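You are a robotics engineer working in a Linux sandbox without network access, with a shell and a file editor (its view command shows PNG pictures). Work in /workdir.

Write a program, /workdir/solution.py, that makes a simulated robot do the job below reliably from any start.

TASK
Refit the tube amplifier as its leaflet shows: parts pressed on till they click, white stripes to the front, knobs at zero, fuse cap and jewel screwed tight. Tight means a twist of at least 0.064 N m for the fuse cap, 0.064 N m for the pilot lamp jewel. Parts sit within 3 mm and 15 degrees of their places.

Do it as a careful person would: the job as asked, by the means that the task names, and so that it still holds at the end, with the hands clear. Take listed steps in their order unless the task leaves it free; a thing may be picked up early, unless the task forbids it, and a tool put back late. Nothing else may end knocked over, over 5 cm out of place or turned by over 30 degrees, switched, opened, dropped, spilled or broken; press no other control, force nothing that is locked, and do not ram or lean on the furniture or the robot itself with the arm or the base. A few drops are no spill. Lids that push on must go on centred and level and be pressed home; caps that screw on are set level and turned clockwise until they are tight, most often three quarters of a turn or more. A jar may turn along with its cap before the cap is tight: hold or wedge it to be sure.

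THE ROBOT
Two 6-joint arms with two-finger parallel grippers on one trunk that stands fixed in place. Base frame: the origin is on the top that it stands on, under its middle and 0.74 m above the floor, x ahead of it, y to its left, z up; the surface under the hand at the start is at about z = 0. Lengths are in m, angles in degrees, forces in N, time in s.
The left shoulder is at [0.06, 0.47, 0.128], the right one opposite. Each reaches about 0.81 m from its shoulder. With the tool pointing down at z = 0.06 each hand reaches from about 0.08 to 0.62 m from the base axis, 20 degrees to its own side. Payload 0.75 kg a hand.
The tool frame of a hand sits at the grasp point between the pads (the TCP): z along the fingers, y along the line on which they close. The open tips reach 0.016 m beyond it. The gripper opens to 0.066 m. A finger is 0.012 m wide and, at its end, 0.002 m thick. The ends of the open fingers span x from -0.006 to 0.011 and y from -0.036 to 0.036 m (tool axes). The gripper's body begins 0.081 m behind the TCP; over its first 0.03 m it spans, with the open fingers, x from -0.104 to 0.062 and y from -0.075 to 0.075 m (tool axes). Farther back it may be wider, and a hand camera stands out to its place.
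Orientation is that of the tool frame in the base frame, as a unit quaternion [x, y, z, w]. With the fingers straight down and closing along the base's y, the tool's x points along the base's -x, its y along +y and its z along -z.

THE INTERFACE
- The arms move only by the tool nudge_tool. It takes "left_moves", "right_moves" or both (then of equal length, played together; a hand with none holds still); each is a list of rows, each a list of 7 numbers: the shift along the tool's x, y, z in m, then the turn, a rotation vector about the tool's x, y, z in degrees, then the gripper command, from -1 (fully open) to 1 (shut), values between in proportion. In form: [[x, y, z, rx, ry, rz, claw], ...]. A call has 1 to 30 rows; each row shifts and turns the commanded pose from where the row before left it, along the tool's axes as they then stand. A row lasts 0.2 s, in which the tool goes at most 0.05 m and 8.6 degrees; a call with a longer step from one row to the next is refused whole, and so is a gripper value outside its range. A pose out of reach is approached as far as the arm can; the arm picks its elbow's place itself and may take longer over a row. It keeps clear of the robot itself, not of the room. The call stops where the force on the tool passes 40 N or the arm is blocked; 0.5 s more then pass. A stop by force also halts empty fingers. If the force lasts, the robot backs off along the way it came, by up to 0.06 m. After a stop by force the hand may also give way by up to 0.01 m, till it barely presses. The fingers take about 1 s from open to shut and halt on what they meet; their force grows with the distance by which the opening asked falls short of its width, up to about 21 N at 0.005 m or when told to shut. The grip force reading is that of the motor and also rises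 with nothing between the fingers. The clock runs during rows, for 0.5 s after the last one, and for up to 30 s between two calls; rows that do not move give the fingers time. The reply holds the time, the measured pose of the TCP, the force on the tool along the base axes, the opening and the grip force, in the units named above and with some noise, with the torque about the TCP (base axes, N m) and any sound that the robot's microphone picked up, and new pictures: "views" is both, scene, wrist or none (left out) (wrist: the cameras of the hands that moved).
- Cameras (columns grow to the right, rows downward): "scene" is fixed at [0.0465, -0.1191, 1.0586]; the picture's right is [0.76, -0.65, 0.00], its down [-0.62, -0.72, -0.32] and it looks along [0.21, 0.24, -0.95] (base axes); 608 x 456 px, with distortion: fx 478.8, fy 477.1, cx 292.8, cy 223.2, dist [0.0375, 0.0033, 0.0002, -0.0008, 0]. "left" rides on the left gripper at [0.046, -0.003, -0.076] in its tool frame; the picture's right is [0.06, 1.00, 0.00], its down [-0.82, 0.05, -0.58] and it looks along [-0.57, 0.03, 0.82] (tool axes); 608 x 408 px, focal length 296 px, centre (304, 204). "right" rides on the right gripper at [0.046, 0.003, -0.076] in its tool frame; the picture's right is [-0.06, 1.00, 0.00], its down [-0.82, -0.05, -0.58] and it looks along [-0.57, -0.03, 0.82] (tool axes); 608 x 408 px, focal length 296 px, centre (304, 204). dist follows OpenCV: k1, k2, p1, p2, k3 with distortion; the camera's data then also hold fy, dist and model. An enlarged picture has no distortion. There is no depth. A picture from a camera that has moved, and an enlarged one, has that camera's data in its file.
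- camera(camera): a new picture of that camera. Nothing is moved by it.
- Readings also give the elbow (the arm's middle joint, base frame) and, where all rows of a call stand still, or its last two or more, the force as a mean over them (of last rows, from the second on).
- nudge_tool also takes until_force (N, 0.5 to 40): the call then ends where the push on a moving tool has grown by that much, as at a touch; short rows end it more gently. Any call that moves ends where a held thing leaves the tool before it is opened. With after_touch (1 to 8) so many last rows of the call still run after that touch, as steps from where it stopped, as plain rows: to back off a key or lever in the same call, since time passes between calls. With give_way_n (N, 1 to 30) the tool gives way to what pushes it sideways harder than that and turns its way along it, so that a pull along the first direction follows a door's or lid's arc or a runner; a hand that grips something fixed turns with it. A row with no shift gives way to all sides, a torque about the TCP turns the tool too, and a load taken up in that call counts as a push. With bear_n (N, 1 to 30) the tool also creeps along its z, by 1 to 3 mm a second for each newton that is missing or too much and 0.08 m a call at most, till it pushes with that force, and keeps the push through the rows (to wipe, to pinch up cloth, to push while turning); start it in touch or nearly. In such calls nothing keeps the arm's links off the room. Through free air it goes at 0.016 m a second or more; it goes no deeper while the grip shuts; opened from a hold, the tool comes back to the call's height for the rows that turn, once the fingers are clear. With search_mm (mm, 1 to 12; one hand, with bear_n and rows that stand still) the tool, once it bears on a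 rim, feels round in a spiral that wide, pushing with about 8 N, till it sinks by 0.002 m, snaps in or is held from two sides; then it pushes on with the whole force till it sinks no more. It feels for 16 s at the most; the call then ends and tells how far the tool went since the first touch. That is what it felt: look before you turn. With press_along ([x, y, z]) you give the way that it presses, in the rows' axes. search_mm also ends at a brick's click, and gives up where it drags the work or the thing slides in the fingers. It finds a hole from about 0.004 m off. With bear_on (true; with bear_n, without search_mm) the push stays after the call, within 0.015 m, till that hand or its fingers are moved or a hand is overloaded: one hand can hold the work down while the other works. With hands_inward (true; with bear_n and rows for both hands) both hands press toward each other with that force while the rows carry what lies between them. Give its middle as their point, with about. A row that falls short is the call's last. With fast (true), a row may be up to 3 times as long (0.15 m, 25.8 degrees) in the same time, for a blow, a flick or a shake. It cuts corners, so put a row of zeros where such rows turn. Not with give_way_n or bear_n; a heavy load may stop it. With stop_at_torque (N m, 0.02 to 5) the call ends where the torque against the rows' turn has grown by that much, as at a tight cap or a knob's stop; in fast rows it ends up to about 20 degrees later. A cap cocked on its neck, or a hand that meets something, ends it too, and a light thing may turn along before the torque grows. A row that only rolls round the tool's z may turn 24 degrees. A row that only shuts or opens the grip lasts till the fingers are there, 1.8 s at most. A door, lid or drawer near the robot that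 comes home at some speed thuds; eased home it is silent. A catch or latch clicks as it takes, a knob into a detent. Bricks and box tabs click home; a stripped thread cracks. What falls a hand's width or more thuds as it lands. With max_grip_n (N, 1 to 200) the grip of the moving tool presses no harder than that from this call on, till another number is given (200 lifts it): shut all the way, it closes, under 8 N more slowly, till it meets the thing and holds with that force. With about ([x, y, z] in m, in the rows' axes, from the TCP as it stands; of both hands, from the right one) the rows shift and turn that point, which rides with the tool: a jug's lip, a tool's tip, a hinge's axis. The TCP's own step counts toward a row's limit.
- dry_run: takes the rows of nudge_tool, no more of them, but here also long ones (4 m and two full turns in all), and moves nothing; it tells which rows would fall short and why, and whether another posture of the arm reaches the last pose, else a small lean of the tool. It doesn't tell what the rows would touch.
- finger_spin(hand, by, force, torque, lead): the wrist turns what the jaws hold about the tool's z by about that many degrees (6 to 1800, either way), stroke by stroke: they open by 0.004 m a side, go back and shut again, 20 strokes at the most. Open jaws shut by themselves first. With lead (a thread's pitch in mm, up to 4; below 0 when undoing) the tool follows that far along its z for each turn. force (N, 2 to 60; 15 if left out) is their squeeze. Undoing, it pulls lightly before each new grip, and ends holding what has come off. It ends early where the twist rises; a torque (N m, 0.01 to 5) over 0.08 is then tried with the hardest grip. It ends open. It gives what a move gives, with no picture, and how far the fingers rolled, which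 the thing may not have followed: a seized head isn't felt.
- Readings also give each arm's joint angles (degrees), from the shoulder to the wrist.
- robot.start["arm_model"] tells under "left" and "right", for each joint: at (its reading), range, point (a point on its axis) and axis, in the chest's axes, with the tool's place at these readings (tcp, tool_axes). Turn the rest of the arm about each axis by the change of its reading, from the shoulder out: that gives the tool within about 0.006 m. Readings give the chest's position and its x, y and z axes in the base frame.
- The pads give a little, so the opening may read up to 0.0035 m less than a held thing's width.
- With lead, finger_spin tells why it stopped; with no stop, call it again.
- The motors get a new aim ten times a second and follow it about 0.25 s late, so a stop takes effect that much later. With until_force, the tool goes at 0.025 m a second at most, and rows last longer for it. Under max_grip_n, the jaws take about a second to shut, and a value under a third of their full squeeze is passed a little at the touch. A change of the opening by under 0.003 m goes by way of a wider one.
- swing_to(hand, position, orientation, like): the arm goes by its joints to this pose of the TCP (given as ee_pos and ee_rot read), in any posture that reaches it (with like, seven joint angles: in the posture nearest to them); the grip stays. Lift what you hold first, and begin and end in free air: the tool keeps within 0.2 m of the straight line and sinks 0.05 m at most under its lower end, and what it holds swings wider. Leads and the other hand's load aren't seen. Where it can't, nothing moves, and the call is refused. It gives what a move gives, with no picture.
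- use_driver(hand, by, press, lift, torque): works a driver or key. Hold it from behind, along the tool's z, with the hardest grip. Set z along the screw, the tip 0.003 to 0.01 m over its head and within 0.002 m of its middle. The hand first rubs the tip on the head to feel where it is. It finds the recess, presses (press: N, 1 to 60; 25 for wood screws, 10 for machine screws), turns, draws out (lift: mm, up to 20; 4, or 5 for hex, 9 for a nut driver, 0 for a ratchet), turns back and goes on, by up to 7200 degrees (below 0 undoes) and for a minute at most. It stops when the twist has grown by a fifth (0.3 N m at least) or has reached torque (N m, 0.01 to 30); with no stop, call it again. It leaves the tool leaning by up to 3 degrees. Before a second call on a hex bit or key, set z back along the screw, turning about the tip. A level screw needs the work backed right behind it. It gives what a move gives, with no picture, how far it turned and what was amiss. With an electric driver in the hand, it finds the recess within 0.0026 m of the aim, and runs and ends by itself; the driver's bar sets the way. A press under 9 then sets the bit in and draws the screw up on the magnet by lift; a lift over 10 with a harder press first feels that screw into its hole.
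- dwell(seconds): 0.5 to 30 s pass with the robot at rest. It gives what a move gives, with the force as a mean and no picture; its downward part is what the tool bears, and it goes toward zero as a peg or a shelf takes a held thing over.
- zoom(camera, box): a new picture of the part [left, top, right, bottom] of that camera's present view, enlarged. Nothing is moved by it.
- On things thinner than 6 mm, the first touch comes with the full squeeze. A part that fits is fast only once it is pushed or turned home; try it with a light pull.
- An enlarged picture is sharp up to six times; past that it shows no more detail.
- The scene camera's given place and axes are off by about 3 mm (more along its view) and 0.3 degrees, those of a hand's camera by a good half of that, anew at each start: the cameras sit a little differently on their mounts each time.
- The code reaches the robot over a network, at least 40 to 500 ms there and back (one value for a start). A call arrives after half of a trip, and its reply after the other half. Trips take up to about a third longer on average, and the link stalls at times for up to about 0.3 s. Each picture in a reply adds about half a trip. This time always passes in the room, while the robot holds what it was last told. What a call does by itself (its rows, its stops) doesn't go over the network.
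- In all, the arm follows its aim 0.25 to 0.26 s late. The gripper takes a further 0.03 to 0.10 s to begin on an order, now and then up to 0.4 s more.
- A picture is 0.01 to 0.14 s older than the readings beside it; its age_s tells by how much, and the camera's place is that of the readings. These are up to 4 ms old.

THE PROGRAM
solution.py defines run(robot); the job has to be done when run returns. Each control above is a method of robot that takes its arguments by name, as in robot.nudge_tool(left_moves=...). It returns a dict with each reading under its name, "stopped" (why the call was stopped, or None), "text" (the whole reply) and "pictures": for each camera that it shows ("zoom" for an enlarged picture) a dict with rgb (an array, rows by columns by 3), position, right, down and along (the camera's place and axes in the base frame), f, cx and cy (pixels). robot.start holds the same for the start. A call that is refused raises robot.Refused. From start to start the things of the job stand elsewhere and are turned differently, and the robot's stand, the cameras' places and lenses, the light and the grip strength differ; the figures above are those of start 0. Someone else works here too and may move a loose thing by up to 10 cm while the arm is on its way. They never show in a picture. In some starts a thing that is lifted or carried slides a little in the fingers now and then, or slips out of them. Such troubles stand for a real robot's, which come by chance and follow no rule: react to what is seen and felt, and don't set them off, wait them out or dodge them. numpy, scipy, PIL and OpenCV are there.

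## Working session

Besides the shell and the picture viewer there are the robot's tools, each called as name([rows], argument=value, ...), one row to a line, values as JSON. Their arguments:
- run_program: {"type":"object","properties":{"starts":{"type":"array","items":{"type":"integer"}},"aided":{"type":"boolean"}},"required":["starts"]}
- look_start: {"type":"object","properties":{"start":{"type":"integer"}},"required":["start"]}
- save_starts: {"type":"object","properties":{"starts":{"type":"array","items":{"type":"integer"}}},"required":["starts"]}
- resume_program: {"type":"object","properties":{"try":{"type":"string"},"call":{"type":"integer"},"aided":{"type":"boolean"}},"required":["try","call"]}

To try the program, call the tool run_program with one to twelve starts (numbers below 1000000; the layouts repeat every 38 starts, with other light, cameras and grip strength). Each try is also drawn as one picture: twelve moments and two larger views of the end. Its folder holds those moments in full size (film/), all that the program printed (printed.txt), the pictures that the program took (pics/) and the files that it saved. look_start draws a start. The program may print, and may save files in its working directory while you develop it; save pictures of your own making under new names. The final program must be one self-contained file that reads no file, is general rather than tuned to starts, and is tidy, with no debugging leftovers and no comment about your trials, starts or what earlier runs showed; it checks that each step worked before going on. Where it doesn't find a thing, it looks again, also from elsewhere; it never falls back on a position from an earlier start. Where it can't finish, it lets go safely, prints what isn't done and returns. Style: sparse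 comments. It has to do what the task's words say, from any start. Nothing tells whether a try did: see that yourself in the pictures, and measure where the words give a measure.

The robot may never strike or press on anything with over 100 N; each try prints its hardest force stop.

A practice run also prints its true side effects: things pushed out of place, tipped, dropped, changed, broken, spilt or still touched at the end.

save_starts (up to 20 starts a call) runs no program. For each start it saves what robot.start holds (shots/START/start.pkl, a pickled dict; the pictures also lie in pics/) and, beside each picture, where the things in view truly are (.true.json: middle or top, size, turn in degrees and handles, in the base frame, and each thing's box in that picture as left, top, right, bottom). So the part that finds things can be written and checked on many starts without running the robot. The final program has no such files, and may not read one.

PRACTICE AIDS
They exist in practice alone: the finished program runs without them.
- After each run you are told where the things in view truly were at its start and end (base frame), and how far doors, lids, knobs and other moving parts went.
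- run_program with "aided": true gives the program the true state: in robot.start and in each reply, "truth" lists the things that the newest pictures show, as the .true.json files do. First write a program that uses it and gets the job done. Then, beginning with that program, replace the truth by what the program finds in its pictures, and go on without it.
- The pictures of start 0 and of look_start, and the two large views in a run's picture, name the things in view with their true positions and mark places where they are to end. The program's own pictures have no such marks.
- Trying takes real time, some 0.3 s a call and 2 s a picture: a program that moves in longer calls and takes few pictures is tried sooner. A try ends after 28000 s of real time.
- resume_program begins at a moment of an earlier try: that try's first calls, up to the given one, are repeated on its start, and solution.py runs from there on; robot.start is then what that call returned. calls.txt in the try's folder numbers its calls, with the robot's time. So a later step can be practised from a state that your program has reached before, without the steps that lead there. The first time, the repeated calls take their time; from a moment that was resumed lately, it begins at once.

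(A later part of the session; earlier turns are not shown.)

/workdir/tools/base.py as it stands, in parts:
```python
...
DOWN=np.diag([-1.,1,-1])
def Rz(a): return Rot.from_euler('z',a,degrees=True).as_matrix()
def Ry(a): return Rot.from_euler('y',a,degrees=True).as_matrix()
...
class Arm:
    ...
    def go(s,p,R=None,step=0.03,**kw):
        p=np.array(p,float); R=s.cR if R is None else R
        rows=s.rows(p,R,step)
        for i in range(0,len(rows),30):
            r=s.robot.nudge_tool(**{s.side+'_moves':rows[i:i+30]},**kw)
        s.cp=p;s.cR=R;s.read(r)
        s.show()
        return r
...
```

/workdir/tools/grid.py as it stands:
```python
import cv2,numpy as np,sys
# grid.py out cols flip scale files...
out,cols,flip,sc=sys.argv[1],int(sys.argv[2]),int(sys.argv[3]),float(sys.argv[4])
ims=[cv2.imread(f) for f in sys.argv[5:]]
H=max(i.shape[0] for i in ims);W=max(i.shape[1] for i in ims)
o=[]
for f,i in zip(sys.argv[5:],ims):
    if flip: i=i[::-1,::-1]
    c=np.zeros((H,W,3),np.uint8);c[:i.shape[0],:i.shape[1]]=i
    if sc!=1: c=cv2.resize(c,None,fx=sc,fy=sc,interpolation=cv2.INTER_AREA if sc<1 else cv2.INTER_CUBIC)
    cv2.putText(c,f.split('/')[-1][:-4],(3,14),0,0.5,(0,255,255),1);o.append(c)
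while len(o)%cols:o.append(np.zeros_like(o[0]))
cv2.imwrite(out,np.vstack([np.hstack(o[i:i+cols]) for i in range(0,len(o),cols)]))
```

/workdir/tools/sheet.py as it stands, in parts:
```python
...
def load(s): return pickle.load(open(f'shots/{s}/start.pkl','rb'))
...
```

View /workdir/tmp/a.png

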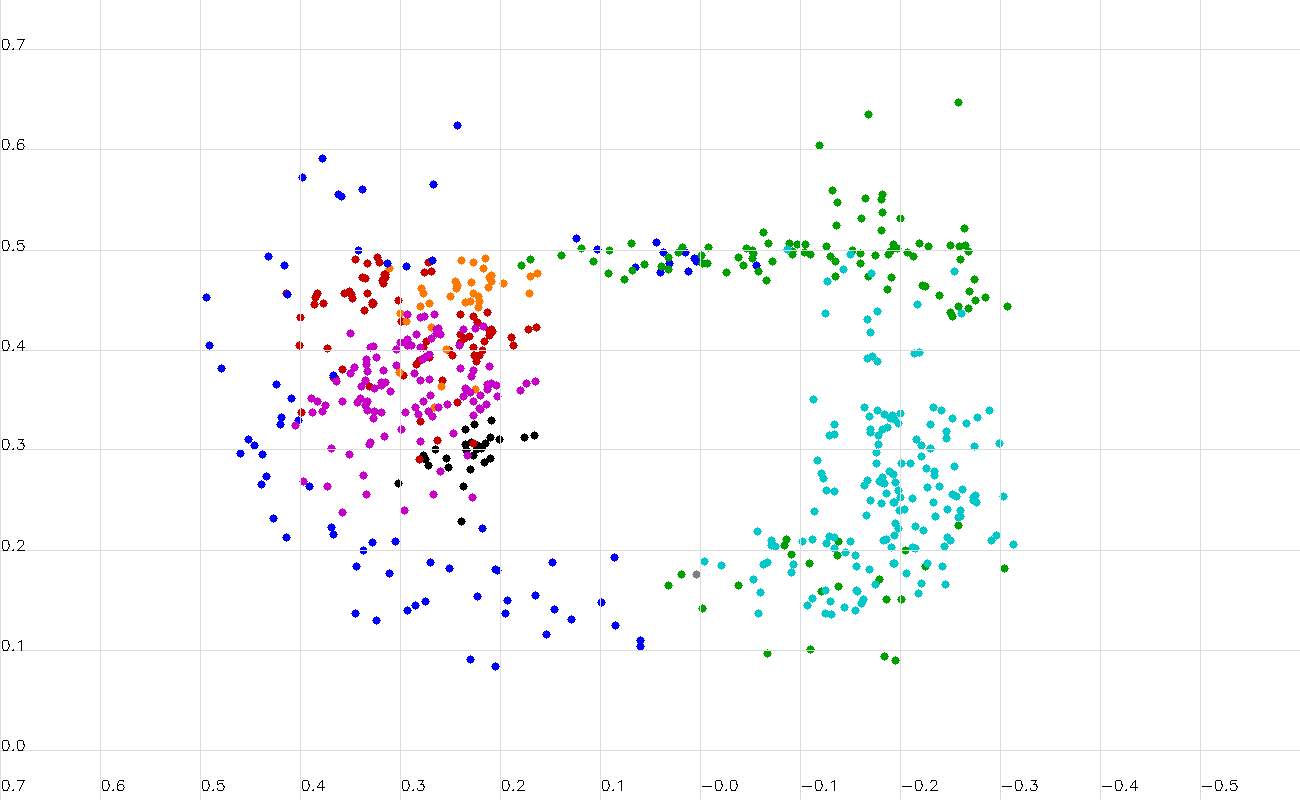

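```bash
cd /workdir; python3 - <<'E'
import json,numpy as np
for s in range(38):
    seen={}
    for c in ['scene','left','right']:
        for t in json.load(open(f'shots/{s}/pics/000_{c}.true.json'))['things']:
            seen[(t['name'],tuple(t['centre']))]=t
    print(s,' '.join('%s(%.3f,%.3f,%.3f y%d t%d)'%(t['name'][:3],*t['centre'],t['yaw'],t['tilt']) for t in seen.values() if t['name'][:3] in('fil','car','rec')), [t['size'] for t in seen.values() if t['tilt']])
E
```

```text
0 car(0.267,0.302,0.020 y87 t0) rec(0.429,0.294,0.052 y-43 t0) fil(0.155,0.165,0.038 y-108 t0) fil(0.405,0.491,0.038 y41 t0) []
1 car(0.315,0.166,0.020 y89 t0) rec(0.477,0.163,0.052 y-41 t0) fil(0.137,0.195,0.038 y134 t0) fil(0.264,0.391,0.038 y-9 t0) []
2 rec(0.490,0.239,0.052 y-41 t0) fil(0.110,0.060,0.038 y-62 t0) fil(0.311,0.452,0.038 y81 t0) []
3 car(0.305,0.223,0.020 y97 t0) rec(0.465,0.243,0.052 y-33 t0) fil(0.209,0.305,0.038 y-22 t0) fil(0.592,0.378,0.038 y-141 t0) []
4 car(0.292,0.210,0.020 y94 t0) rec(0.454,0.222,0.052 y-36 t0) fil(0.232,0.427,0.038 y-155 t0) fil(0.330,0.402,0.038 y143 t0) []
5 car(0.301,0.265,0.020 y95 t0) rec(0.462,0.279,0.052 y-35 t0) fil(0.141,0.146,0.038 y-144 t0) fil(0.297,0.460,0.038 y13 t0) []
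6 car(0.292,0.254,0.020 y89 t0) rec(0.454,0.250,0.052 y-41 t0) fil(0.148,0.099,0.038 y-75 t0) fil(0.382,0.479,0.038 y85 t0) []
7 car(0.301,0.224,0.020 y86 t0) rec(0.463,0.212,0.052 y-44 t0) fil(0.266,0.439,0.038 y173 t0) fil(0.188,0.270,0.038 y-100 t0) []
8 car(0.321,0.235,0.020 y84 t0) rec(0.482,0.217,0.052 y-46 t0) fil(0.478,0.040,0.038 y-4 t0) fil(0.222,0.218,0.038 y123 t0) []
9 car(0.264,0.237,0.020 y101 t0) rec(0.423,0.269,0.052 y-29 t0) fil(0.125,0.085,0.038 y-109 t0) fil(0.487,0.031,0.038 y90 t0) []
10 car(0.288,0.216,0.020 y95 t0) rec(0.449,0.230,0.052 y-35 t0) fil(0.182,0.251,0.038 y-47 t0) fil(0.554,0.359,0.038 y-119 t0) []
11 car(0.306,0.235,0.020 y88 t0) rec(0.468,0.229,0.052 y-42 t0) fil(0.177,0.311,0.038 y-105 t0) fil(0.333,0.419,0.038 y-46 t0) []
12 rec(0.343,0.266,0.052 y-56 t0) fil(0.485,0.416,0.038 y-177 t0) fil(0.484,0.294,0.038 y123 t0) []
13 car(0.330,0.209,0.020 y92 t0) rec(0.492,0.215,0.052 y-38 t0) fil(0.490,0.268,0.044 y-103 t0) fil(0.326,0.420,0.038 y112 t0) []
14 rec(0.467,0.197,0.052 y-31 t0) fil(0.625,0.243,0.038 y155 t0) fil(0.556,0.362,0.038 y-155 t0) []
15 car(0.295,0.277,0.020 y90 t0) rec(0.457,0.277,0.052 y-40 t0) fil(0.200,0.337,0.038 y-40 t0) fil(0.137,0.345,0.038 y-157 t0) []
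16 rec(0.482,0.311,0.052 y-26 t0) fil(0.193,0.086,0.038 y143 t0) fil(0.223,0.369,0.017 y104 t90) [[0.035, 0.035, 0.076]]
17 car(0.285,0.272,0.020 y90 t0) rec(0.447,0.271,0.052 y-40 t0) fil(0.501,0.103,0.038 y-125 t0) fil(0.084,0.205,0.038 y85 t0) []
18 car(0.229,0.239,0.020 y112 t0) rec(0.378,0.301,0.052 y-18 t0) fil(0.573,0.398,0.038 y-55 t0) fil(0.500,0.342,0.038 y84 t0) []
19 rec(0.361,0.225,0.052 y-42 t0) fil(0.508,0.044,0.038 y-173 t0) fil(0.456,0.413,0.038 y-96 t0) []
20 car(0.308,0.229,0.020 y96 t0) rec(0.469,0.245,0.052 y-34 t0) fil(0.274,0.434,0.038 y43 t0) fil(0.140,0.293,0.038 y-162 t0) []
21 car(0.326,0.226,0.020 y90 t0) rec(0.488,0.227,0.052 y-40 t0) fil(0.188,0.148,0.038 y-152 t0) fil(0.149,0.275,0.038 y-138 t0) []
22 rec(0.449,0.221,0.052 y-39 t0) fil(0.116,0.154,0.038 y-169 t0) fil(0.154,0.223,0.038 y-29 t0) []
23 car(0.300,0.234,0.020 y93 t0) rec(0.462,0.244,0.052 y-37 t0) fil(0.483,0.065,0.038 y60 t0) fil(0.305,0.446,0.038 y-73 t0) []
24 car(0.302,0.219,0.020 y73 t0) rec(0.457,0.171,0.052 y-57 t0) fil(0.131,0.129,0.038 y-50 t0) fil(0.091,0.230,0.038 y106 t0) []
25 car(0.291,0.275,0.020 y76 t0) rec(0.448,0.235,0.052 y-54 t0) fil(0.489,0.004,0.038 y136 t0) fil(0.104,0.060,0.038 y-9 t0) []
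26 rec(0.364,0.259,0.052 y-44 t0) fil(0.485,-0.056,0.038 y-54 t0) fil(0.512,0.124,0.038 y-162 t0) []
27 rec(0.444,0.280,0.052 y-41 t0) fil(0.180,0.203,0.038 y-161 t0) fil(0.453,0.494,0.038 y66 t0) []
28 car(0.307,0.215,0.020 y88 t0) rec(0.469,0.209,0.052 y-42 t0) fil(0.181,0.205,0.038 y-160 t0) fil(0.216,0.367,0.038 y117 t0) []
29 rec(0.401,0.254,0.052 y-29 t0) fil(0.487,0.313,0.038 y-84 t0) fil(0.145,0.285,0.017 y111 t90) [[0.035, 0.035, 0.076]]
30 car(0.311,0.201,0.020 y93 t0) rec(0.473,0.211,0.052 y-37 t0) fil(0.498,0.015,0.038 y107 t0) fil(0.184,0.344,0.038 y103 t0) []
31 car(0.283,0.252,0.020 y107 t0) rec(0.437,0.300,0.052 y-23 t0) fil(0.492,0.006,0.038 y-69 t0) fil(0.561,0.338,0.038 y151 t0) []
32 car(0.281,0.230,0.020 y87 t0) rec(0.443,0.222,0.052 y-43 t0) fil(0.150,0.193,0.038 y-59 t0) fil(0.498,0.037,0.038 y-162 t0) []
33 rec(0.474,0.210,0.052 y-41 t0) fil(0.130,0.324,0.038 y-166 t0) fil(0.296,0.438,0.038 y-134 t0) []
34 car(0.313,0.176,0.020 y88 t0) rec(0.474,0.170,0.052 y-42 t0) fil(0.479,0.012,0.038 y-157 t0) fil(0.375,0.367,0.038 y-153 t0) []
35 car(0.313,0.210,0.020 y90 t0) rec(0.475,0.209,0.052 y-40 t0) fil(0.366,0.424,0.038 y45 t0) fil(0.213,0.414,0.038 y18 t0) []
36 car(0.295,0.227,0.020 y90 t0) rec(0.457,0.227,0.052 y-40 t0) fil(0.566,0.267,0.038 y34 t0) fil(0.494,0.432,0.038 y118 t0) []
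37 car(0.295,0.227,0.020 y90 t0) rec(0.457,0.227,0.052 y-40 t0) fil(0.352,0.409,0.038 y-12 t0) fil(0.208,0.328,0.038 y167 t0) []
```

View /workdir/tmp/scene_12.png

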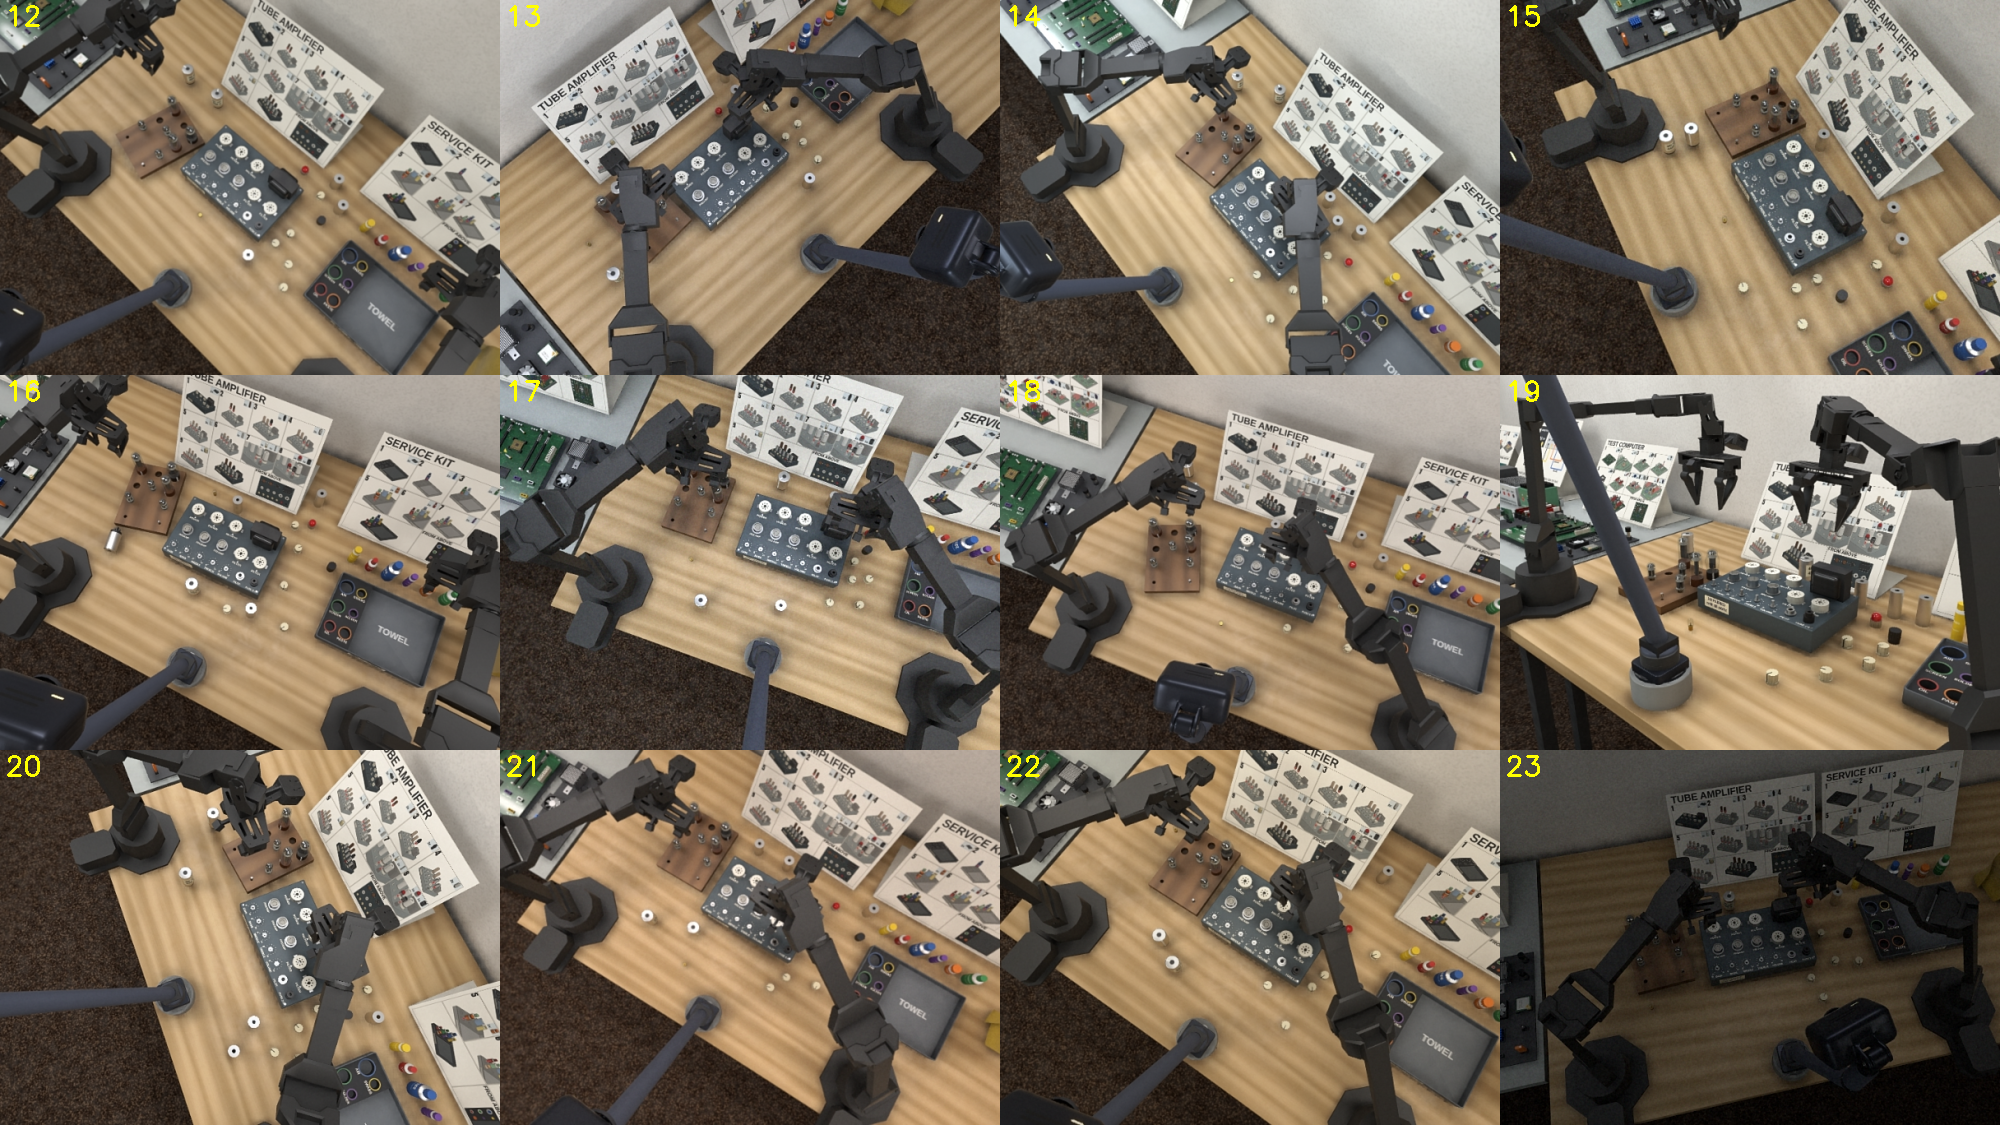

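```bash
cd /workdir
cat >> tools/base.py <<'E'
class Log:
    def __init__(s,robot): s.robot=robot; s.L=[]; s.start=robot.start; s.Refused=robot.Refused
    def __getattr__(s,n):
        f=getattr(s.robot,n)
        def g(**k):
            r=f(**k); s.L.append((n,k,r)); return r
        return g
    def dump(s): pickle.dump((s.start,s.L),open('log.pkl','wb'))
E
cat > tmp/e.py <<'E'
import time
def run(robot):
    robot=Log(robot); t0=time.time()
    L=Arm(robot,'left');Rr=Arm(robot,'right')
    Rr.go([0.29,-0.35,0.25],DOWN)
    rng=np.random.default_rng(0)
    for A,sg in((L,1),(Rr,-1)):
        for i in range(22):
            yaw=rng.uniform(-100,40)*sg; pitch=rng.uniform(-25,30); h=rng.uniform(0.16,0.26)
            R=Rz(yaw)@Ry(-pitch)@DOWN
            tgt=np.array([rng.uniform(0.28,0.38),0.05+sg*rng.uniform(-0.03,0.08),0.05])
            along=R@np.array([-0.35,0,0.94]); cam=tgt-along*(h+0.076-0.05)/-along[2]
            p=cam-R@np.array([0.046,0,-0.076]); p[2]=max(p[2],0.16)
            if np.hypot(p[0]-0.06,p[1]-0.47*sg)>0.53+0.2*np.sin(np.radians(max(pitch,0)))*0.5:
                d=p[:2]-[0.06,0.47*sg]; p[:2]=[0.06,0.47*sg]+d/np.linalg.norm(d)*0.52
            A.go(p,R)
            robot.dwell(seconds=0.5)
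            robot.camera(camera=A.side)
        A.go([0.27,0.12*sg,0.18],DOWN)
        robot.dwell(seconds=1)
        for y in (0,100,200):
            for x in (60,220,380):
                robot.zoom(camera=A.side,box=[x,y,x+180,y+120])
        A.go([0.29,0.35*sg,0.25],DOWN)
    robot.dump(); print(time.time()-t0)
E
cat tools/base.py tmp/e.py > solution.py
```

```text
(no output)
```

run_program(starts=[0,15])

```text
start 0: the program ran to its end; ended at 151 s after 157 calls; force stops 0; side effects: none; picture: runs/006_start0/film.png
truly, at the start (base frame, m): cartridge fuse middle [0.267, 0.302, 0.02], turned 87.0 degrees; power tube middle [0.433, 0.4, 0.057], turned -73.0 degrees; power tube middle [0.375, 0.297, 0.057], turned -128.0 degrees; rectifier tube middle [0.429, 0.294, 0.052], turned -43.0 degrees; filter capacitor middle [0.155, 0.165, 0.038], turned -108.0 degrees; filter capacitor middle [0.405, 0.491, 0.038], turned 41.0 degrees; preamp tube middle [0.377, 0.35, 0.042], turned -93.0 degrees; tube shield middle [0.211, -0.086, 0.032], turned 23.0 degrees; preamp tube middle [0.325, 0.405, 0.042], turned -53.0 degrees; tube shield middle [0.461, -0.187, 0.032], turned -125.0 degrees; preamp tube middle [0.321, 0.299, 0.042], turned -13.0 degrees; tube shield middle [0.502, -0.046, 0.032], turned 40.0 degrees; amplifier knob middle [0.259, -0.134, 0.01], turned -146.0 degrees; amplifier knob middle [0.14, -0.155, 0.01], turned -95.0 degrees; amplifier knob middle [0.315, -0.129, 0.01], turned -30.0 degrees; amplifier knob middle [0.331, -0.194, 0.01], turned -122.0 degrees
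truly, at the end (base frame, m): cartridge fuse middle [0.267, 0.302, 0.02], turned 87.0 degrees; power tube middle [0.433, 0.4, 0.057], turned -73.0 degrees; power tube middle [0.375, 0.297, 0.057], turned -128.0 degrees; rectifier tube middle [0.429, 0.294, 0.052], turned -43.0 degrees; filter capacitor middle [0.155, 0.165, 0.038], turned -108.0 degrees; filter capacitor middle [0.405, 0.491, 0.038], turned 41.0 degrees; preamp tube middle [0.377, 0.35, 0.042], turned -93.0 degrees; tube shield middle [0.211, -0.086, 0.032], turned 23.0 degrees; preamp tube middle [0.325, 0.405, 0.042], turned -53.0 degrees; tube shield middle [0.461, -0.187, 0.032], turned -125.0 degrees; preamp tube middle [0.321, 0.299, 0.042], turned -13.0 degrees; tube shield middle [0.502, -0.046, 0.032], turned 40.0 degrees; amplifier knob middle [0.259, -0.134, 0.01], turned -146.0 degrees; amplifier knob middle [0.14, -0.155, 0.01], turned -95.0 degrees; amplifier knob middle [0.315, -0.129, 0.01], turned -30.0 degrees; amplifier knob middle [0.331, -0.194, 0.01], turned -122.0 degrees
 81.6] None
 right t 109.3 cmd [ 0.3523 -0.0322  0.2078] err mm [ -2.7863 -47.2701   6.6873] rot [ 0.7 -3.3 -1.9] F [-2.2 -4.1 -1.7] w 0.0659 q [54.3 26.   0.  55.8 -2.1 97.1  9.2] None
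 right t 111.4 cmd [ 0.335  -0.0286  0.2394] err mm [ -2.9692 -46.3524   6.2099] rot [ 0.9 -2.9 -1.8] F [-2.7 -4.2 -1.8] w 0.0659 q [ 56.2  37.2   0.   30.8  -2.  119.9   0.5] None
 right t 114.5 cmd [ 0.1851 -0.1606  0.2244] err mm [ -4.6941 -39.574   -4.0972] rot [ 0.3 -2.8 -1.8] F [0.7 1.  1.6] w 0.0659 q [ 75.9 -30.2   0.  125.4 -17.5  57.7  31.1] None
 right t 118.0 cmd [0.2592 0.0254 0.2668] err mm [ -6.2144 -44.7826   2.3156] rot [ 0.7 -3.2 -1.2] F [-1.3 -4.8 -3. ] w 0.0659 q [ 72.7  29.3   0.   40.8 -15.3 107.2  83. ] None
 right t 120.7 cmd [ 0.3291 -0.025   0.1665] err mm [  3.217  -44.0656   7.6718] rot [ 0.7 -3.1 -1.8] F [0.4 0.5 0.9] w 0.0659 q [52.2 26.2  0.  63.7  8.9 90.7 74.2] None
 right t 125.0 cmd [ 0.3259 -0.0264  0.2485] err mm [ -3.1498 -44.667   -1.844 ] rot [-0.1 -2.6 -2. ] F [-0.4 -1.3 -1.3] w 0.0659 q [ 57.9  28.7   0.   45.1  -3.3 108.1 -17.7] None
 right t 127.3 cmd [ 0.2721 -0.0823  0.2157] err mm [ -2.5233 -42.037   -2.976 ] rot [-0.1 -2.5 -1.5] F [1.5 3.1 0.2] w 0.0659 q [ 59.5   5.4   0.   86.5  -1.4  83.2 -11.9] None
 right t 130.6 cmd [ 0.3576 -0.0436  0.225 ] err mm [-16.4916 -51.7262   3.9944] rot [ 3.4 -5.9  4.9] F [-3.4 -3.2 -1.9] w 0.0659 q [ 49.7  40.4   0.   30.    9.9 125.3  29.1] None
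 right t 133.3 cmd [ 0.2897 -0.0035  0.2181] err mm [-17.3689 -54.2321  -9.5731] rot [ 2.5 -5.   4.7] F [2.1 6.  2. ] w 0.0659 q [ 63.7  30.3   0.   50.6  -2.3 109.3   3.6] None
 right t 136.6 cmd [ 0.1942 -0.04    0.1976] err mm [-12.2963 -61.3118 -17.5294] rot [ 2.7 -5.6  4.7] F [0.6 3.  0.5] w 0.0659 q [ 86.8  -3.7   0.  110.3 -34.9  62.4  80.2] None
 right t 140.1 cmd [ 0.3106 -0.0144  0.1635] err mm [-12.7351 -52.1117   1.0893] rot [ 3.3 -5.8  4.5] F [-1.7 -2.9 -0.8] w 0.0659 q [ 61.3  20.5   0.   74.2  -4.4  83.  -17.8] None
 right t 143.0 cmd [ 0.2653 -0.109   0.2313] err mm [ -8.1393 -58.7767 -12.5003] rot [ 3.2 -5.4  4.8] F [1.4 2.  0.8] w 0.0659 q [ 60.7 -17.1   0.  114.5  -8.5  54.6  13.9] None
 right t 146.1 cmd [ 0.27 -0.12  0.18] err mm [ -4.1 -56.7 -10. ] rot [ 3.3 -6.1  5. ] F [-1.9 -2.3 -0.9] w 0.0659 q [ 56.6  -3.1   0.  105.2  -3.1  71.7  52.3] None
 right t 150.7 cmd [ 0.29 -0.35  0.25] err mm [  7.6 -58.1 -25.7] rot [ 3.7 -5.2  4.7] F [ 0.1  0.3 -0.3] w 0.0659 q [ 12.3 -25.4   0.  115.7   2.7  83.9   7.5] None
126.96335911750793

start 15: the program ran to its end; ended at 152 s after 157 calls; force stops 0; side effects: none; picture: runs/006_start15/film.png
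truly, at the start (base frame, m): cartridge fuse middle [0.295, 0.277, 0.02], turned 90.0 degrees; power tube middle [0.457, 0.383, 0.057], turned -70.0 degrees; power tube middle [0.403, 0.277, 0.057], turned -125.0 degrees; rectifier tube middle [0.457, 0.277, 0.052], turned -40.0 degrees; filter capacitor middle [0.2, 0.337, 0.038], turned -40.0 degrees; filter capacitor middle [0.137, 0.345, 0.038], turned -157.0 degrees; preamp tube middle [0.403, 0.33, 0.042], turned -90.0 degrees; tube shield middle [0.489, -0.135, 0.032], turned -67.0 degrees; preamp tube middle [0.349, 0.383, 0.042], turned -50.0 degrees; tube shield middle [0.485, 0.179, 0.032], turned -162.0 degrees; preamp tube middle [0.349, 0.277, 0.042], turned -10.0 degrees; tube shield middle [0.518, -0.063, 0.032], turned -58.0 degrees; amplifier knob middle [0.137, -0.058, 0.01], turned -145.0 degrees; amplifier knob middle [0.239, -0.114, 0.01], turned -75.0 degrees; amplifier knob middle [0.29, -0.117, 0.01], turned -92.0 degrees; amplifier knob middle [0.211, -0.186, 0.01], turned -119.0 degrees
truly, at the end (base frame, m): cartridge fuse middle [0.295, 0.277, 0.02], turned 90.0 degrees; power tube middle [0.457, 0.383, 0.057], turned -70.0 degrees; power tube middle [0.403, 0.277, 0.057], turned -125.0 degrees; rectifier tube middle [0.457, 0.277, 0.052], turned -40.0 degrees; filter capacitor middle [0.2, 0.337, 0.038], turned -40.0 degrees; filter capacitor middle [0.137, 0.345, 0.038], turned -157.0 degrees; preamp tube middle [0.403, 0.33, 0.042], turned -90.0 degrees; tube shield middle [0.489, -0.135, 0.032], turned -67.0 degrees; preamp tube middle [0.349, 0.383, 0.042], turned -50.0 degrees; tube shield middle [0.485, 0.179, 0.032], turned -162.0 degrees; preamp tube middle [0.349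, 0.277, 0.042], turned -10.0 degrees; tube shield middle [0.518, -0.063, 0.032], turned -58.0 degrees; amplifier knob middle [0.137, -0.058, 0.01], turned -145.0 degrees; amplifier knob middle [0.239, -0.114, 0.01], turned -75.0 degrees; amplifier knob middle [0.29, -0.117, 0.01], turned -92.0 degrees; amplifier knob middle [0.211, -0.186, 0.01], turned -119.0 degrees
9 -30.1  88.3  81.9] None
 right t 110.3 cmd [ 0.3523 -0.0322  0.2078] err mm [  0.2137 -47.4701   3.7873] rot [-0.5 -3.6 -2.1] F [-2.  -4.  -2.5] w 0.066 q [54.4 27.1  0.  54.6 -3.  98.   9.3] None
 right t 112.4 cmd [ 0.335  -0.0286  0.2394] err mm [ -0.9692 -45.0524   3.9099] rot [ 0.1 -3.6 -1.9] F [-1.9 -3.5 -2.5] w 0.066 q [ 56.4  38.5   0.   29.   -3.1 120.7   0.6] None
 right t 115.6 cmd [ 0.1851 -0.1606  0.2244] err mm [ -5.2941 -40.374   -4.9972] rot [-0.3 -3.4 -1.9] F [0.8 0.7 1. ] w 0.066 q [ 76.7 -30.1   0.  125.6 -18.8  58.2  32.2] None
 right t 119.1 cmd [0.2592 0.0254 0.2668] err mm [ -2.8144 -44.2826  -4.3844] rot [-0.7 -3.6 -1.4] F [-0.8 -4.6 -1.4] w 0.066 q [ 72.7  30.3   0.   40.6 -16.1 107.6  82.6] None
 right t 121.8 cmd [ 0.3291 -0.025   0.1665] err mm [  4.017  -46.8656  -0.5282] rot [-0.9 -3.5 -1.9] F [1.6 2.1 1.5] w 0.066 q [52.4 26.6  0.  64.5  7.7 90.5 74.6] None
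 right t 126.3 cmd [ 0.3259 -0.0264  0.2485] err mm [ -2.8498 -45.367   -5.444 ] rot [-1.2 -2.8 -2.1] F [-0.8 -1.9 -2. ] w 0.066 q [ 58.2  29.    0.   45.4  -4.1 108.3 -17.5] None
 right t 128.6 cmd [ 0.2721 -0.0823  0.2157] err mm [  0.1767 -44.337   -6.276 ] rot [-1.  -3.5 -1.5] F [1.1 2.7 0.2] w 0.066 q [ 59.6   5.5   0.   86.9  -2.7  83.  -11.6] None
 right t 131.9 cmd [ 0.3576 -0.0436  0.225 ] err mm [-13.7916 -52.8262   0.0944] rot [ 2.8 -6.2  5. ] F [-3.4 -4.3 -2.5] w 0.066 q [ 49.6  40.6   0.   30.4   9.2 125.   28.7] None
 right t 134.7 cmd [ 0.2897 -0.0035  0.2181] err mm [-16.8689 -55.3321 -13.2731] rot [ 1.5 -5.7  4.5] F [3.8 4.3 2.1] w 0.066 q [ 64.   30.4   0.   51.1  -3.3 109.2   3.8] None
 right t 138.1 cmd [ 0.1942 -0.04    0.1976] err mm [-10.1963 -62.9118 -22.2294] rot [ 1.6 -6.1  4.7] F [0.1 3.1 1. ] w 0.066 q [ 86.7  -3.1   0.  110.5 -35.5  62.7  80.2] None
 right t 141.6 cmd [ 0.3106 -0.0144  0.1635] err mm [-10.5351 -56.4117  -3.8107] rot [ 2.3 -6.4  4.6] F [-1.9 -2.9 -1.6] w 0.066 q [ 61.3  20.5   0.   75.2  -5.6  82.6 -17.7] None
 right t 144.5 cmd [ 0.2653 -0.109   0.2313] err mm [ -8.1393 -59.4767 -13.7003] rot [ 2.1 -5.7  4.8] F [1.1 1.4 0.7] w 0.066 q [ 61.2 -16.8   0.  114.4  -9.7  55.3  14.7] None
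 right t 147.6 cmd [ 0.27 -0.12  0.18] err mm [ -3.9 -59.1 -11.4] rot [ 2.6 -6.3  5. ] F [-1.9 -1.9 -1.6] w 0.066 q [ 56.6  -3.2   0.  105.5  -3.7  71.9  52.5] None
 right t 152.4 cmd [ 0.29 -0.35  0.25] err mm [  7.6 -59.  -24.9] rot [ 3.  -5.3  4.5] F [-0.1  0.4 -0.4] w 0.066 q [ 12.8 -25.3   0.  115.5   2.   84.1   8. ] None
128.53577709197998
```

```bash
cd /workdir; ls runs; cat runs/006_start0/printed.txt | cut -c1-220
```

```text
002_start1
004_start0
005_start0
006_start0
006_start15
 right t 2.8 cmd [ 0.29 -0.35  0.25] err mm [ 0.3  1.1 -0.6] rot [ 0.3  0.3 -0.2] F [2.3 0.  1.5] w 0.0659 q [ 27.5 -18.5   0.  105.2   0.4  93.5  27.6] None
 left t 5.3 cmd [0.2792 0.1099 0.16  ] err mm [1.0436 1.8629 0.2   ] rot [ 0.9 -0.1  0. ] F [-1.6  3.  -0.8] w 0.0659 q [55.4 18.1  0.  79.1  6.5 90.7 44.1] None
 left t 8.2 cmd [0.2585 0.0829 0.2405] err mm [-1.1289  0.0005 -8.0502] rot [ 0.9  0.2 -0.5] F [-1.1  0.8 -1.5] w 0.0659 q [66.9 16.1  0.  68.1 -8.5 97.2 93.1] None
 left t 10.9 cmd [0.3133 0.1078 0.2334] err mm [ 1.0447  1.162  -1.9461] rot [ 0.5 -0.5  0.1] F [-2.3  2.8 -1.6] w 0.0659 q [ 45.6  24.9   0.   57.6  22.  109.1  65.2] None
 left t 15.2 cmd [0.2718 0.2132 0.2375] err mm [ 1.2155 -0.7827 -2.4033] rot [ 0.8 -0.1  0.2] F [ 1.3 -1.4  1.6] w 0.0659 q [ 44.  -17.1   0.  109.3  11.6  69.2 -33.7] None
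 left t 18.1 cmd [0.3437 0.0777 0.2165] err mm [-0.1636 -0.9108 -3.8096] rot [ 0.6  0.1 -0.2] F [-3.7  4.5 -0.6] w 0.0659 q [ 58.8  44.2   0.   26.3 -13.4 124.  -43.6] None
 left t 21.8 cmd [0.1661 0.2824 0.2911] err mm [0.6436 0.4755 1.0427] rot [ 0.  -0.2 -0.3] F [ 1.3 -0.8  1.7] w 0.0659 q [ 71.9 -44.5   0.  118.8 -12.8  78.5  24.7] None
 left t 25.5 cmd [0.333  0.079  0.1708] err mm [-0.8264  2.5021 -2.4646] rot [ 0.4 -0.2 -0.4] F [-2.4  2.4 -1.9] w 0.0659 q [54.  25.6  0.  65.5  2.3 91.5 49.9] None
 left t 28.6 cmd [0.3383 0.1125 0.2504] err mm [ -0.1484  -2.8543 -12.7645] rot [ 1.3  0.6 -0.1] F [ 0.1 -1.2 -2.7] w 0.0659 q [52.4 19.9  0.  61.  -0.1 98.9 -4.4] None
 left t 31.2 cmd [0.2938 0.0703 0.2142] err mm [-0.5183  1.258   0.0972] rot [ 0.7 -0.5 -0.5] F [-1.7  2.6 -1.4] w 0.0659 q [ 58.1  26.1   0.   56.    3.8 104.   38.3] None
 left t 34.1 cmd [0.2829 0.1091 0.2142] err mm [ 1.0221 -1.6575 -7.1609] rot [ 1.3  0.2 -0.6] F [ 2.2 -3.2  1.5] w 0.0659 q [52.9 15.5  0.  74.2 11.6 94.1 77.4] None
 left t 36.4 cmd [0.2742 0.0549 0.2398] err mm [-1.7548  1.0313 -1.7299] rot [ 0.3  0.2 -0.1] F [-2.2  2.6 -1.7] w 0.0659 q [ 58.2  26.4   0.   51.4  11.4 106.6  71.1] None
 left t 40.5 cmd [0.2931 0.0768 0.2394] err mm [ 1.1915 -2.1538 -8.4473] rot [1.3 0.2 0.4] F [ 2.1 -4.7  0.6] w 0.0659 q [ 59.6  22.2   0.   58.7  -0.6 100.6 -19.1] None
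 left t 43.2 cmd [0.3413 0.0498 0.1602] err mm [ 0.0314 -0.3011  0.833 ] rot [ 0.3 -0.3 -0.4] F [-3.6  4.  -1.9] w 0.0659 q [ 55.3  47.6   0.   29.3   2.6 117.   12.5] None
 left t 45.5 cmd [0.3113 0.0321 0.2453] err mm [ 22.7625   0.159  -53.6282] rot [ -2.4  -2.7 -21.9] F [-2.   2.5 -3.7] w 0.0659 q [ 55.5  51.4   0.   15.3   7.4 122.2  30.9] None
 left t 48.5 cmd [0.212  0.1095 0.2319] err mm [ 52.2779  40.5958 -54.386 ] rot [  0.4   0.3 -22.3] F [ 0.1 -1.6  1.5] w 0.0659 q [ 64.   -8.8   0.  113.4 -15.5  54.1  36.5] None
 left t 51.4 cmd [0.2955 0.1383 0.2678] err mm [ 55.656   10.2001 -52.3532] rot [  0.   -0.  -21.9] F [-2.2  2.  -1.3] w 0.0659 q [ 46.7   8.6   0.   82.    2.5  80.7 -15.9] None
 left t 54.3 cmd [0.3076 0.0602 0.2149] err mm [ 25.5868  11.4183 -52.4884] rot [  0.5   0.1 -22.5] F [-2.4  3.7 -1.9] w 0.0659 q [56.3 24.4  0.  68.4 -1.8 85.7 40. ] None
 left t 57.3 cmd [0.1626 0.0938 0.2667] err mm [ 50.2523  59.5724 -54.1162] rot [  0.4  -0.2 -22.3] F [ 0.5 -2.   2. ] w 0.0659 q [ 70.6  -7.2   0.  102.4 -11.6  76.6  52.9] None
 left t 59.8 cmd [0.2479 0.06   0.1923] err mm [ 28.6244  36.2356 -52.0769] rot [  0.6   0.2 -22. ] F [-0.2  2.3  0.7] w 0.0659 q [ 72.4  12.3   0.   95.6 -29.7  70.2  89.8] None
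 left t 62.6 cmd [0.3725 0.1128 0.2472] err mm [ 39.7246 -18.4105 -52.0042] rot [  0.9  -1.7 -22.2] F [-3.2  1.6 -0.8] w 0.0659 q [ 42.2  47.8   0.   22.1  13.6 118.4  59.7] None
 left t 64.7 cmd [0.3644 0.0544 0.2322] err mm [ 45.7321  29.2793 -40.6737] rot [-1.2  2.  37.8] F [-2.7  3.4 -1.1] w 0.0659 q [ 43.5  51.2   0.   16.1  13.3 120.3  54.2] None
 left t 67.5 cmd [0.2338 0.1235 0.2526] err mm [ 27.0606 -61.4555 -39.0859] rot [ 1.3  2.9 36.7] F [ 2.2 -4.1  0.9] w 0.0659 q [62.4 20.8  0.  64.3  3.3 96.7 74.8] None
 left t 70.0 cmd [0.27 0.12 0.18] err mm [ 16.6 -36.4 -37.2] rot [ 1.5  2.7 36.7] F [ 1.4 -3.3  0.4] w 0.0659 q [58.6 20.   0.  79.   2.3 82.9 94.9] None
 left t 74.7 cmd [0.29 0.35 0.25] err mm [-118.6  -72.4  -29.8] rot [ 0.1  2.4 37. ] F [ 0.8 -1.   0.5] w 0.0659 q [ 57.9 -25.5   0.  116.3   2.3  89.9  94.8] None
 right t 77.5 cmd [ 0.3003 -0.0089  0.2199] err mm [ -1.4261 -43.2327   5.2045] rot [ 0.5 -3.3 -1.9] F [-2.4 -4.5 -1.4] w 0.0659 q [ 54.8  44.1   0.   24.2  16.5 125.8  50.7] None
 right t 80.6 cmd [0.251  0.012  0.1946] err mm [ -0.7    -40.9684  -6.6963] rot [-0.5 -2.5 -1.8] F [0.4 3.7 0.3] w 0.0659 q [ 75.5  11.9   0.   86.7 -24.1  65.3  55.7] None
 right t 83.4 cmd [ 0.2952 -0.0062  0.2556] err mm [ -3.6601 -45.9884   3.6438] rot [ 0.5 -3.1 -2.1] F [-1.7 -3.9 -2.6] w 0.0659 q [ 61.9  27.2   0.   45.2  -2.4 107.1  11.5] None
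 right t 86.0 cmd [ 0.2397 -0.0711  0.2077] err mm [ -3.6081 -41.0847  -4.4722] rot [ 0.  -2.8 -2. ] F [1.4 3.4 0. ] w 0.0659 q [ 65.1  -7.7   0.  107.2  -3.2  55.7   1.7] None
 right t 89.1 cmd [0.2632 0.0247 0.2457] err mm [ -2.9946 -44.6827   1.8933] rot [ 0.5 -3.3 -1.2] F [-1.7 -3.4 -1.6] w 0.0659 q [68.9 25.7  0.  50.3 -7.2 98.9 50.8] None
 right t 91.5 cmd [ 0.2703 -0.0564  0.243 ] err mm [ -4.7011 -41.4257  -4.2629] rot [ 0.2 -2.3 -1.9] F [1.  3.1 1.1] w 0.0659 q [ 66.   -0.2   0.   91.  -11.2  70.2  27.5] None
 right t 93.8 cmd [0.2126 0.0011 0.2516] err mm [ -2.3771 -44.1052  -1.0445] rot [ 0.3 -3.6 -1.5] F [-1.4 -2.9 -1.6] w 0.0659 q [74.8 14.9  0.  66.6 -9.5 92.6 52.6] None
 right t 97.1 cmd [ 0.3425 -0.0221  0.2304] err mm [ -3.3575 -47.5808   5.5782] rot [ 0.7 -3.3 -1.6] F [-3.8 -3.4 -2.8] w 0.0659 q [ 47.   29.5   0.   48.3  20.8 104.2  80.3] None
 right t 102.0 cmd [ 0.317  -0.0179  0.1642] err mm [  0.7072 -42.3561  -4.1962] rot [-0.2 -2.2 -1.9] F [ 2.8  4.1 -0.1] w 0.0659 q [ 59.9  28.2   0.   62.9  -5.   91.9 -36.8] None
 right t 106.2 cmd [0.2264 0.0695 0.2017] err mm [ -1.4033 -42.1761   0.271 ] rot [ 0.2 -2.9 -1.4] F [-0.8 -3.9 -1.9] w 0.0659 q [ 82.4  29.8   0.   57.  -29.4  88.7  81.6] None
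 right t 109.3 cmd [ 0.3523 -0.0322  0.2078] err mm [ -2.7863 -47.2701   6.6873] rot [ 0.7 -3.3 -1.9] F [-2.2 -4.1 -1.7] w 0.0659 q [54.3 26.   0.  55.8 -2.1 97.1  9.2] None
 right t 111.4 cmd [ 0.335  -0.0286  0.2394] err mm [ -2.9692 -46.3524   6.2099] rot [ 0.9 -2.9 -1.8] F [-2.7 -4.2 -1.8] w 0.0659 q [ 56.2  37.2   0.   30.8  -2.  119.9   0.5] None
 right t 114.5 cmd [ 0.1851 -0.1606  0.2244] err mm [ -4.6941 -39.574   -4.0972] rot [ 0.3 -2.8 -1.8] F [0.7 1.  1.6] w 0.0659 q [ 75.9 -30.2   0.  125.4 -17.5  57.7  31.1] None
 right t 118.0 cmd [0.2592 0.0254 0.2668] err mm [ -6.2144 -44.7826   2.3156] rot [ 0.7 -3.2 -1.2] F [-1.3 -4.8 -3. ] w 0.0659 q [ 72.7  29.3   0.   40.8 -15.3 107.2  83. ] None
 right t 120.7 cmd [ 0.3291 -0.025   0.1665] err mm [  3.217  -44.0656   7.6718] rot [ 0.7 -3.1 -1.8] F [0.4 0.5 0.9] w 0.0659 q [52.2 26.2  0.  63.7  8.9 90.7 74.2] None
 right t 125.0 cmd [ 0.3259 -0.0264  0.2485] err mm [ -3.1498 -44.667   -1.844 ] rot [-0.1 -2.6 -2. ] F [-0.4 -1.3 -1.3] w 0.0659 q [ 57.9  28.7   0.   45.1  -3.3 108.1 -17.7] None
 right t 127.3 cmd [ 0.2721 -0.0823  0.2157] err mm [ -2.5233 -42.037   -2.976 ] rot [-0.1 -2.5 -1.5] F [1.5 3.1 0.2] w 0.0659 q [ 59.5   5.4   0.   86.5  -1.4  83.2 -11.9] None
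 right t 130.6 cmd [ 0.3576 -0.0436  0.225 ] err mm [-16.4916 -51.7262   3.9944] rot [ 3.4 -5.9  4.9] F [-3.4 -3.2 -1.9] w 0.0659 q [ 49.7  40.4   0.   30.    9.9 125.3  29.1] None
 right t 133.3 cmd [ 0.2897 -0.0035  0.2181] err mm [-17.3689 -54.2321  -9.5731] rot [ 2.5 -5.   4.7] F [2.1 6.  2. ] w 0.0659 q [ 63.7  30.3   0.   50.6  -2.3 109.3   3.6] None
 right t 136.6 cmd [ 0.1942 -0.04    0.1976] err mm [-12.2963 -61.3118 -17.5294] rot [ 2.7 -5.6  4.7] F [0.6 3.  0.5] w 0.0659 q [ 86.8  -3.7   0.  110.3 -34.9  62.4  80.2] None
 right t 140.1 cmd [ 0.3106 -0.0144  0.1635] err mm [-12.7351 -52.1117   1.0893] rot [ 3.3 -5.8  4.5] F [-1.7 -2.9 -0.8] w 0.0659 q [ 61.3  20.5   0.   74.2  -4.4  83.  -17.8] None
 right t 143.0 cmd [ 0.2653 -0.109   0.2313] err mm [ -8.1393 -58.7767 -12.5003] rot [ 3.2 -5.4  4.8] F [1.4 2.  0.8] w 0.0659 q [ 60.7 -17.1   0.  114.5  -8.5  54.6  13.9] None
 right t 146.1 cmd [ 0.27 -0.12  0.18] err mm [ -4.1 -56.7 -10. ] rot [ 3.3 -6.1  5. ] F [-1.9 -2.3 -0.9] w 0.0659 q [ 56.6  -3.1   0.  105.2  -3.1  71.7  52.3] None
 right t 150.7 cmd [ 0.29 -0.35  0.25] err mm [  7.6 -58.1 -25.7] rot [ 3.7 -5.2  4.7] F [ 0.1  0.3 -0.3] w 0.0659 q [ 12.3 -25.4   0.  115.7   2.7  83.9   7.5] None
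126.96335911750793
```

```bash
cd /workdir; cat > tmp/sfm0.py <<'E'
import sys; sys.path.insert(0,'tools')
from base import *
st,L=pickle.load(open('runs/006_start0/log.pkl','rb'))
pics=[(k['camera'],r['pictures'][list(r['pictures'])[0]],r,n) for n,k,r in L if n in('camera','zoom')]
print(len(pics), pics[0][2].keys(), pics[-1][2].keys())
def ortho(p,z,x0=0.5,y0=0.25,s=4000,W=1700,H=1200):
    K=np.array([[p['f'],0,p['cx']],[0,p['f'],p['cy']],[0,0,1]]);R=np.array([p['right'],p['down'],p['along']])
    A=np.array([[0,-1/s,x0],[-1/s,0,y0],[0,0,z]])-np.outer(p['position'],[0,0,1])
    return cv2.warpPerspective(p['rgb'],K@R@A,(W,H),flags=cv2.WARP_INVERSE_MAP|cv2.INTER_LINEAR)
ims=[pics[i][1]['rgb'][::-1,::-1] for i in (0,1,2,4,6,7,31,32,33,35,36,38)]
cv2.imwrite('tmp/a.png',cv2.resize(np.vstack([np.hstack(ims[i*4:i*4+4]) for i in range(3)]),None,fx=.75,fy=.75,interpolation=cv2.INTER_AREA)[...,::-1])
E
python3 tmp/sfm0.py
```

```text
62 dict_keys(['stopped', 'text', 'taken', 'pictures']) dict_keys(['stopped', 'text', '3.38 times; it has an f, cx and cy of its own', 'pictures'])
```

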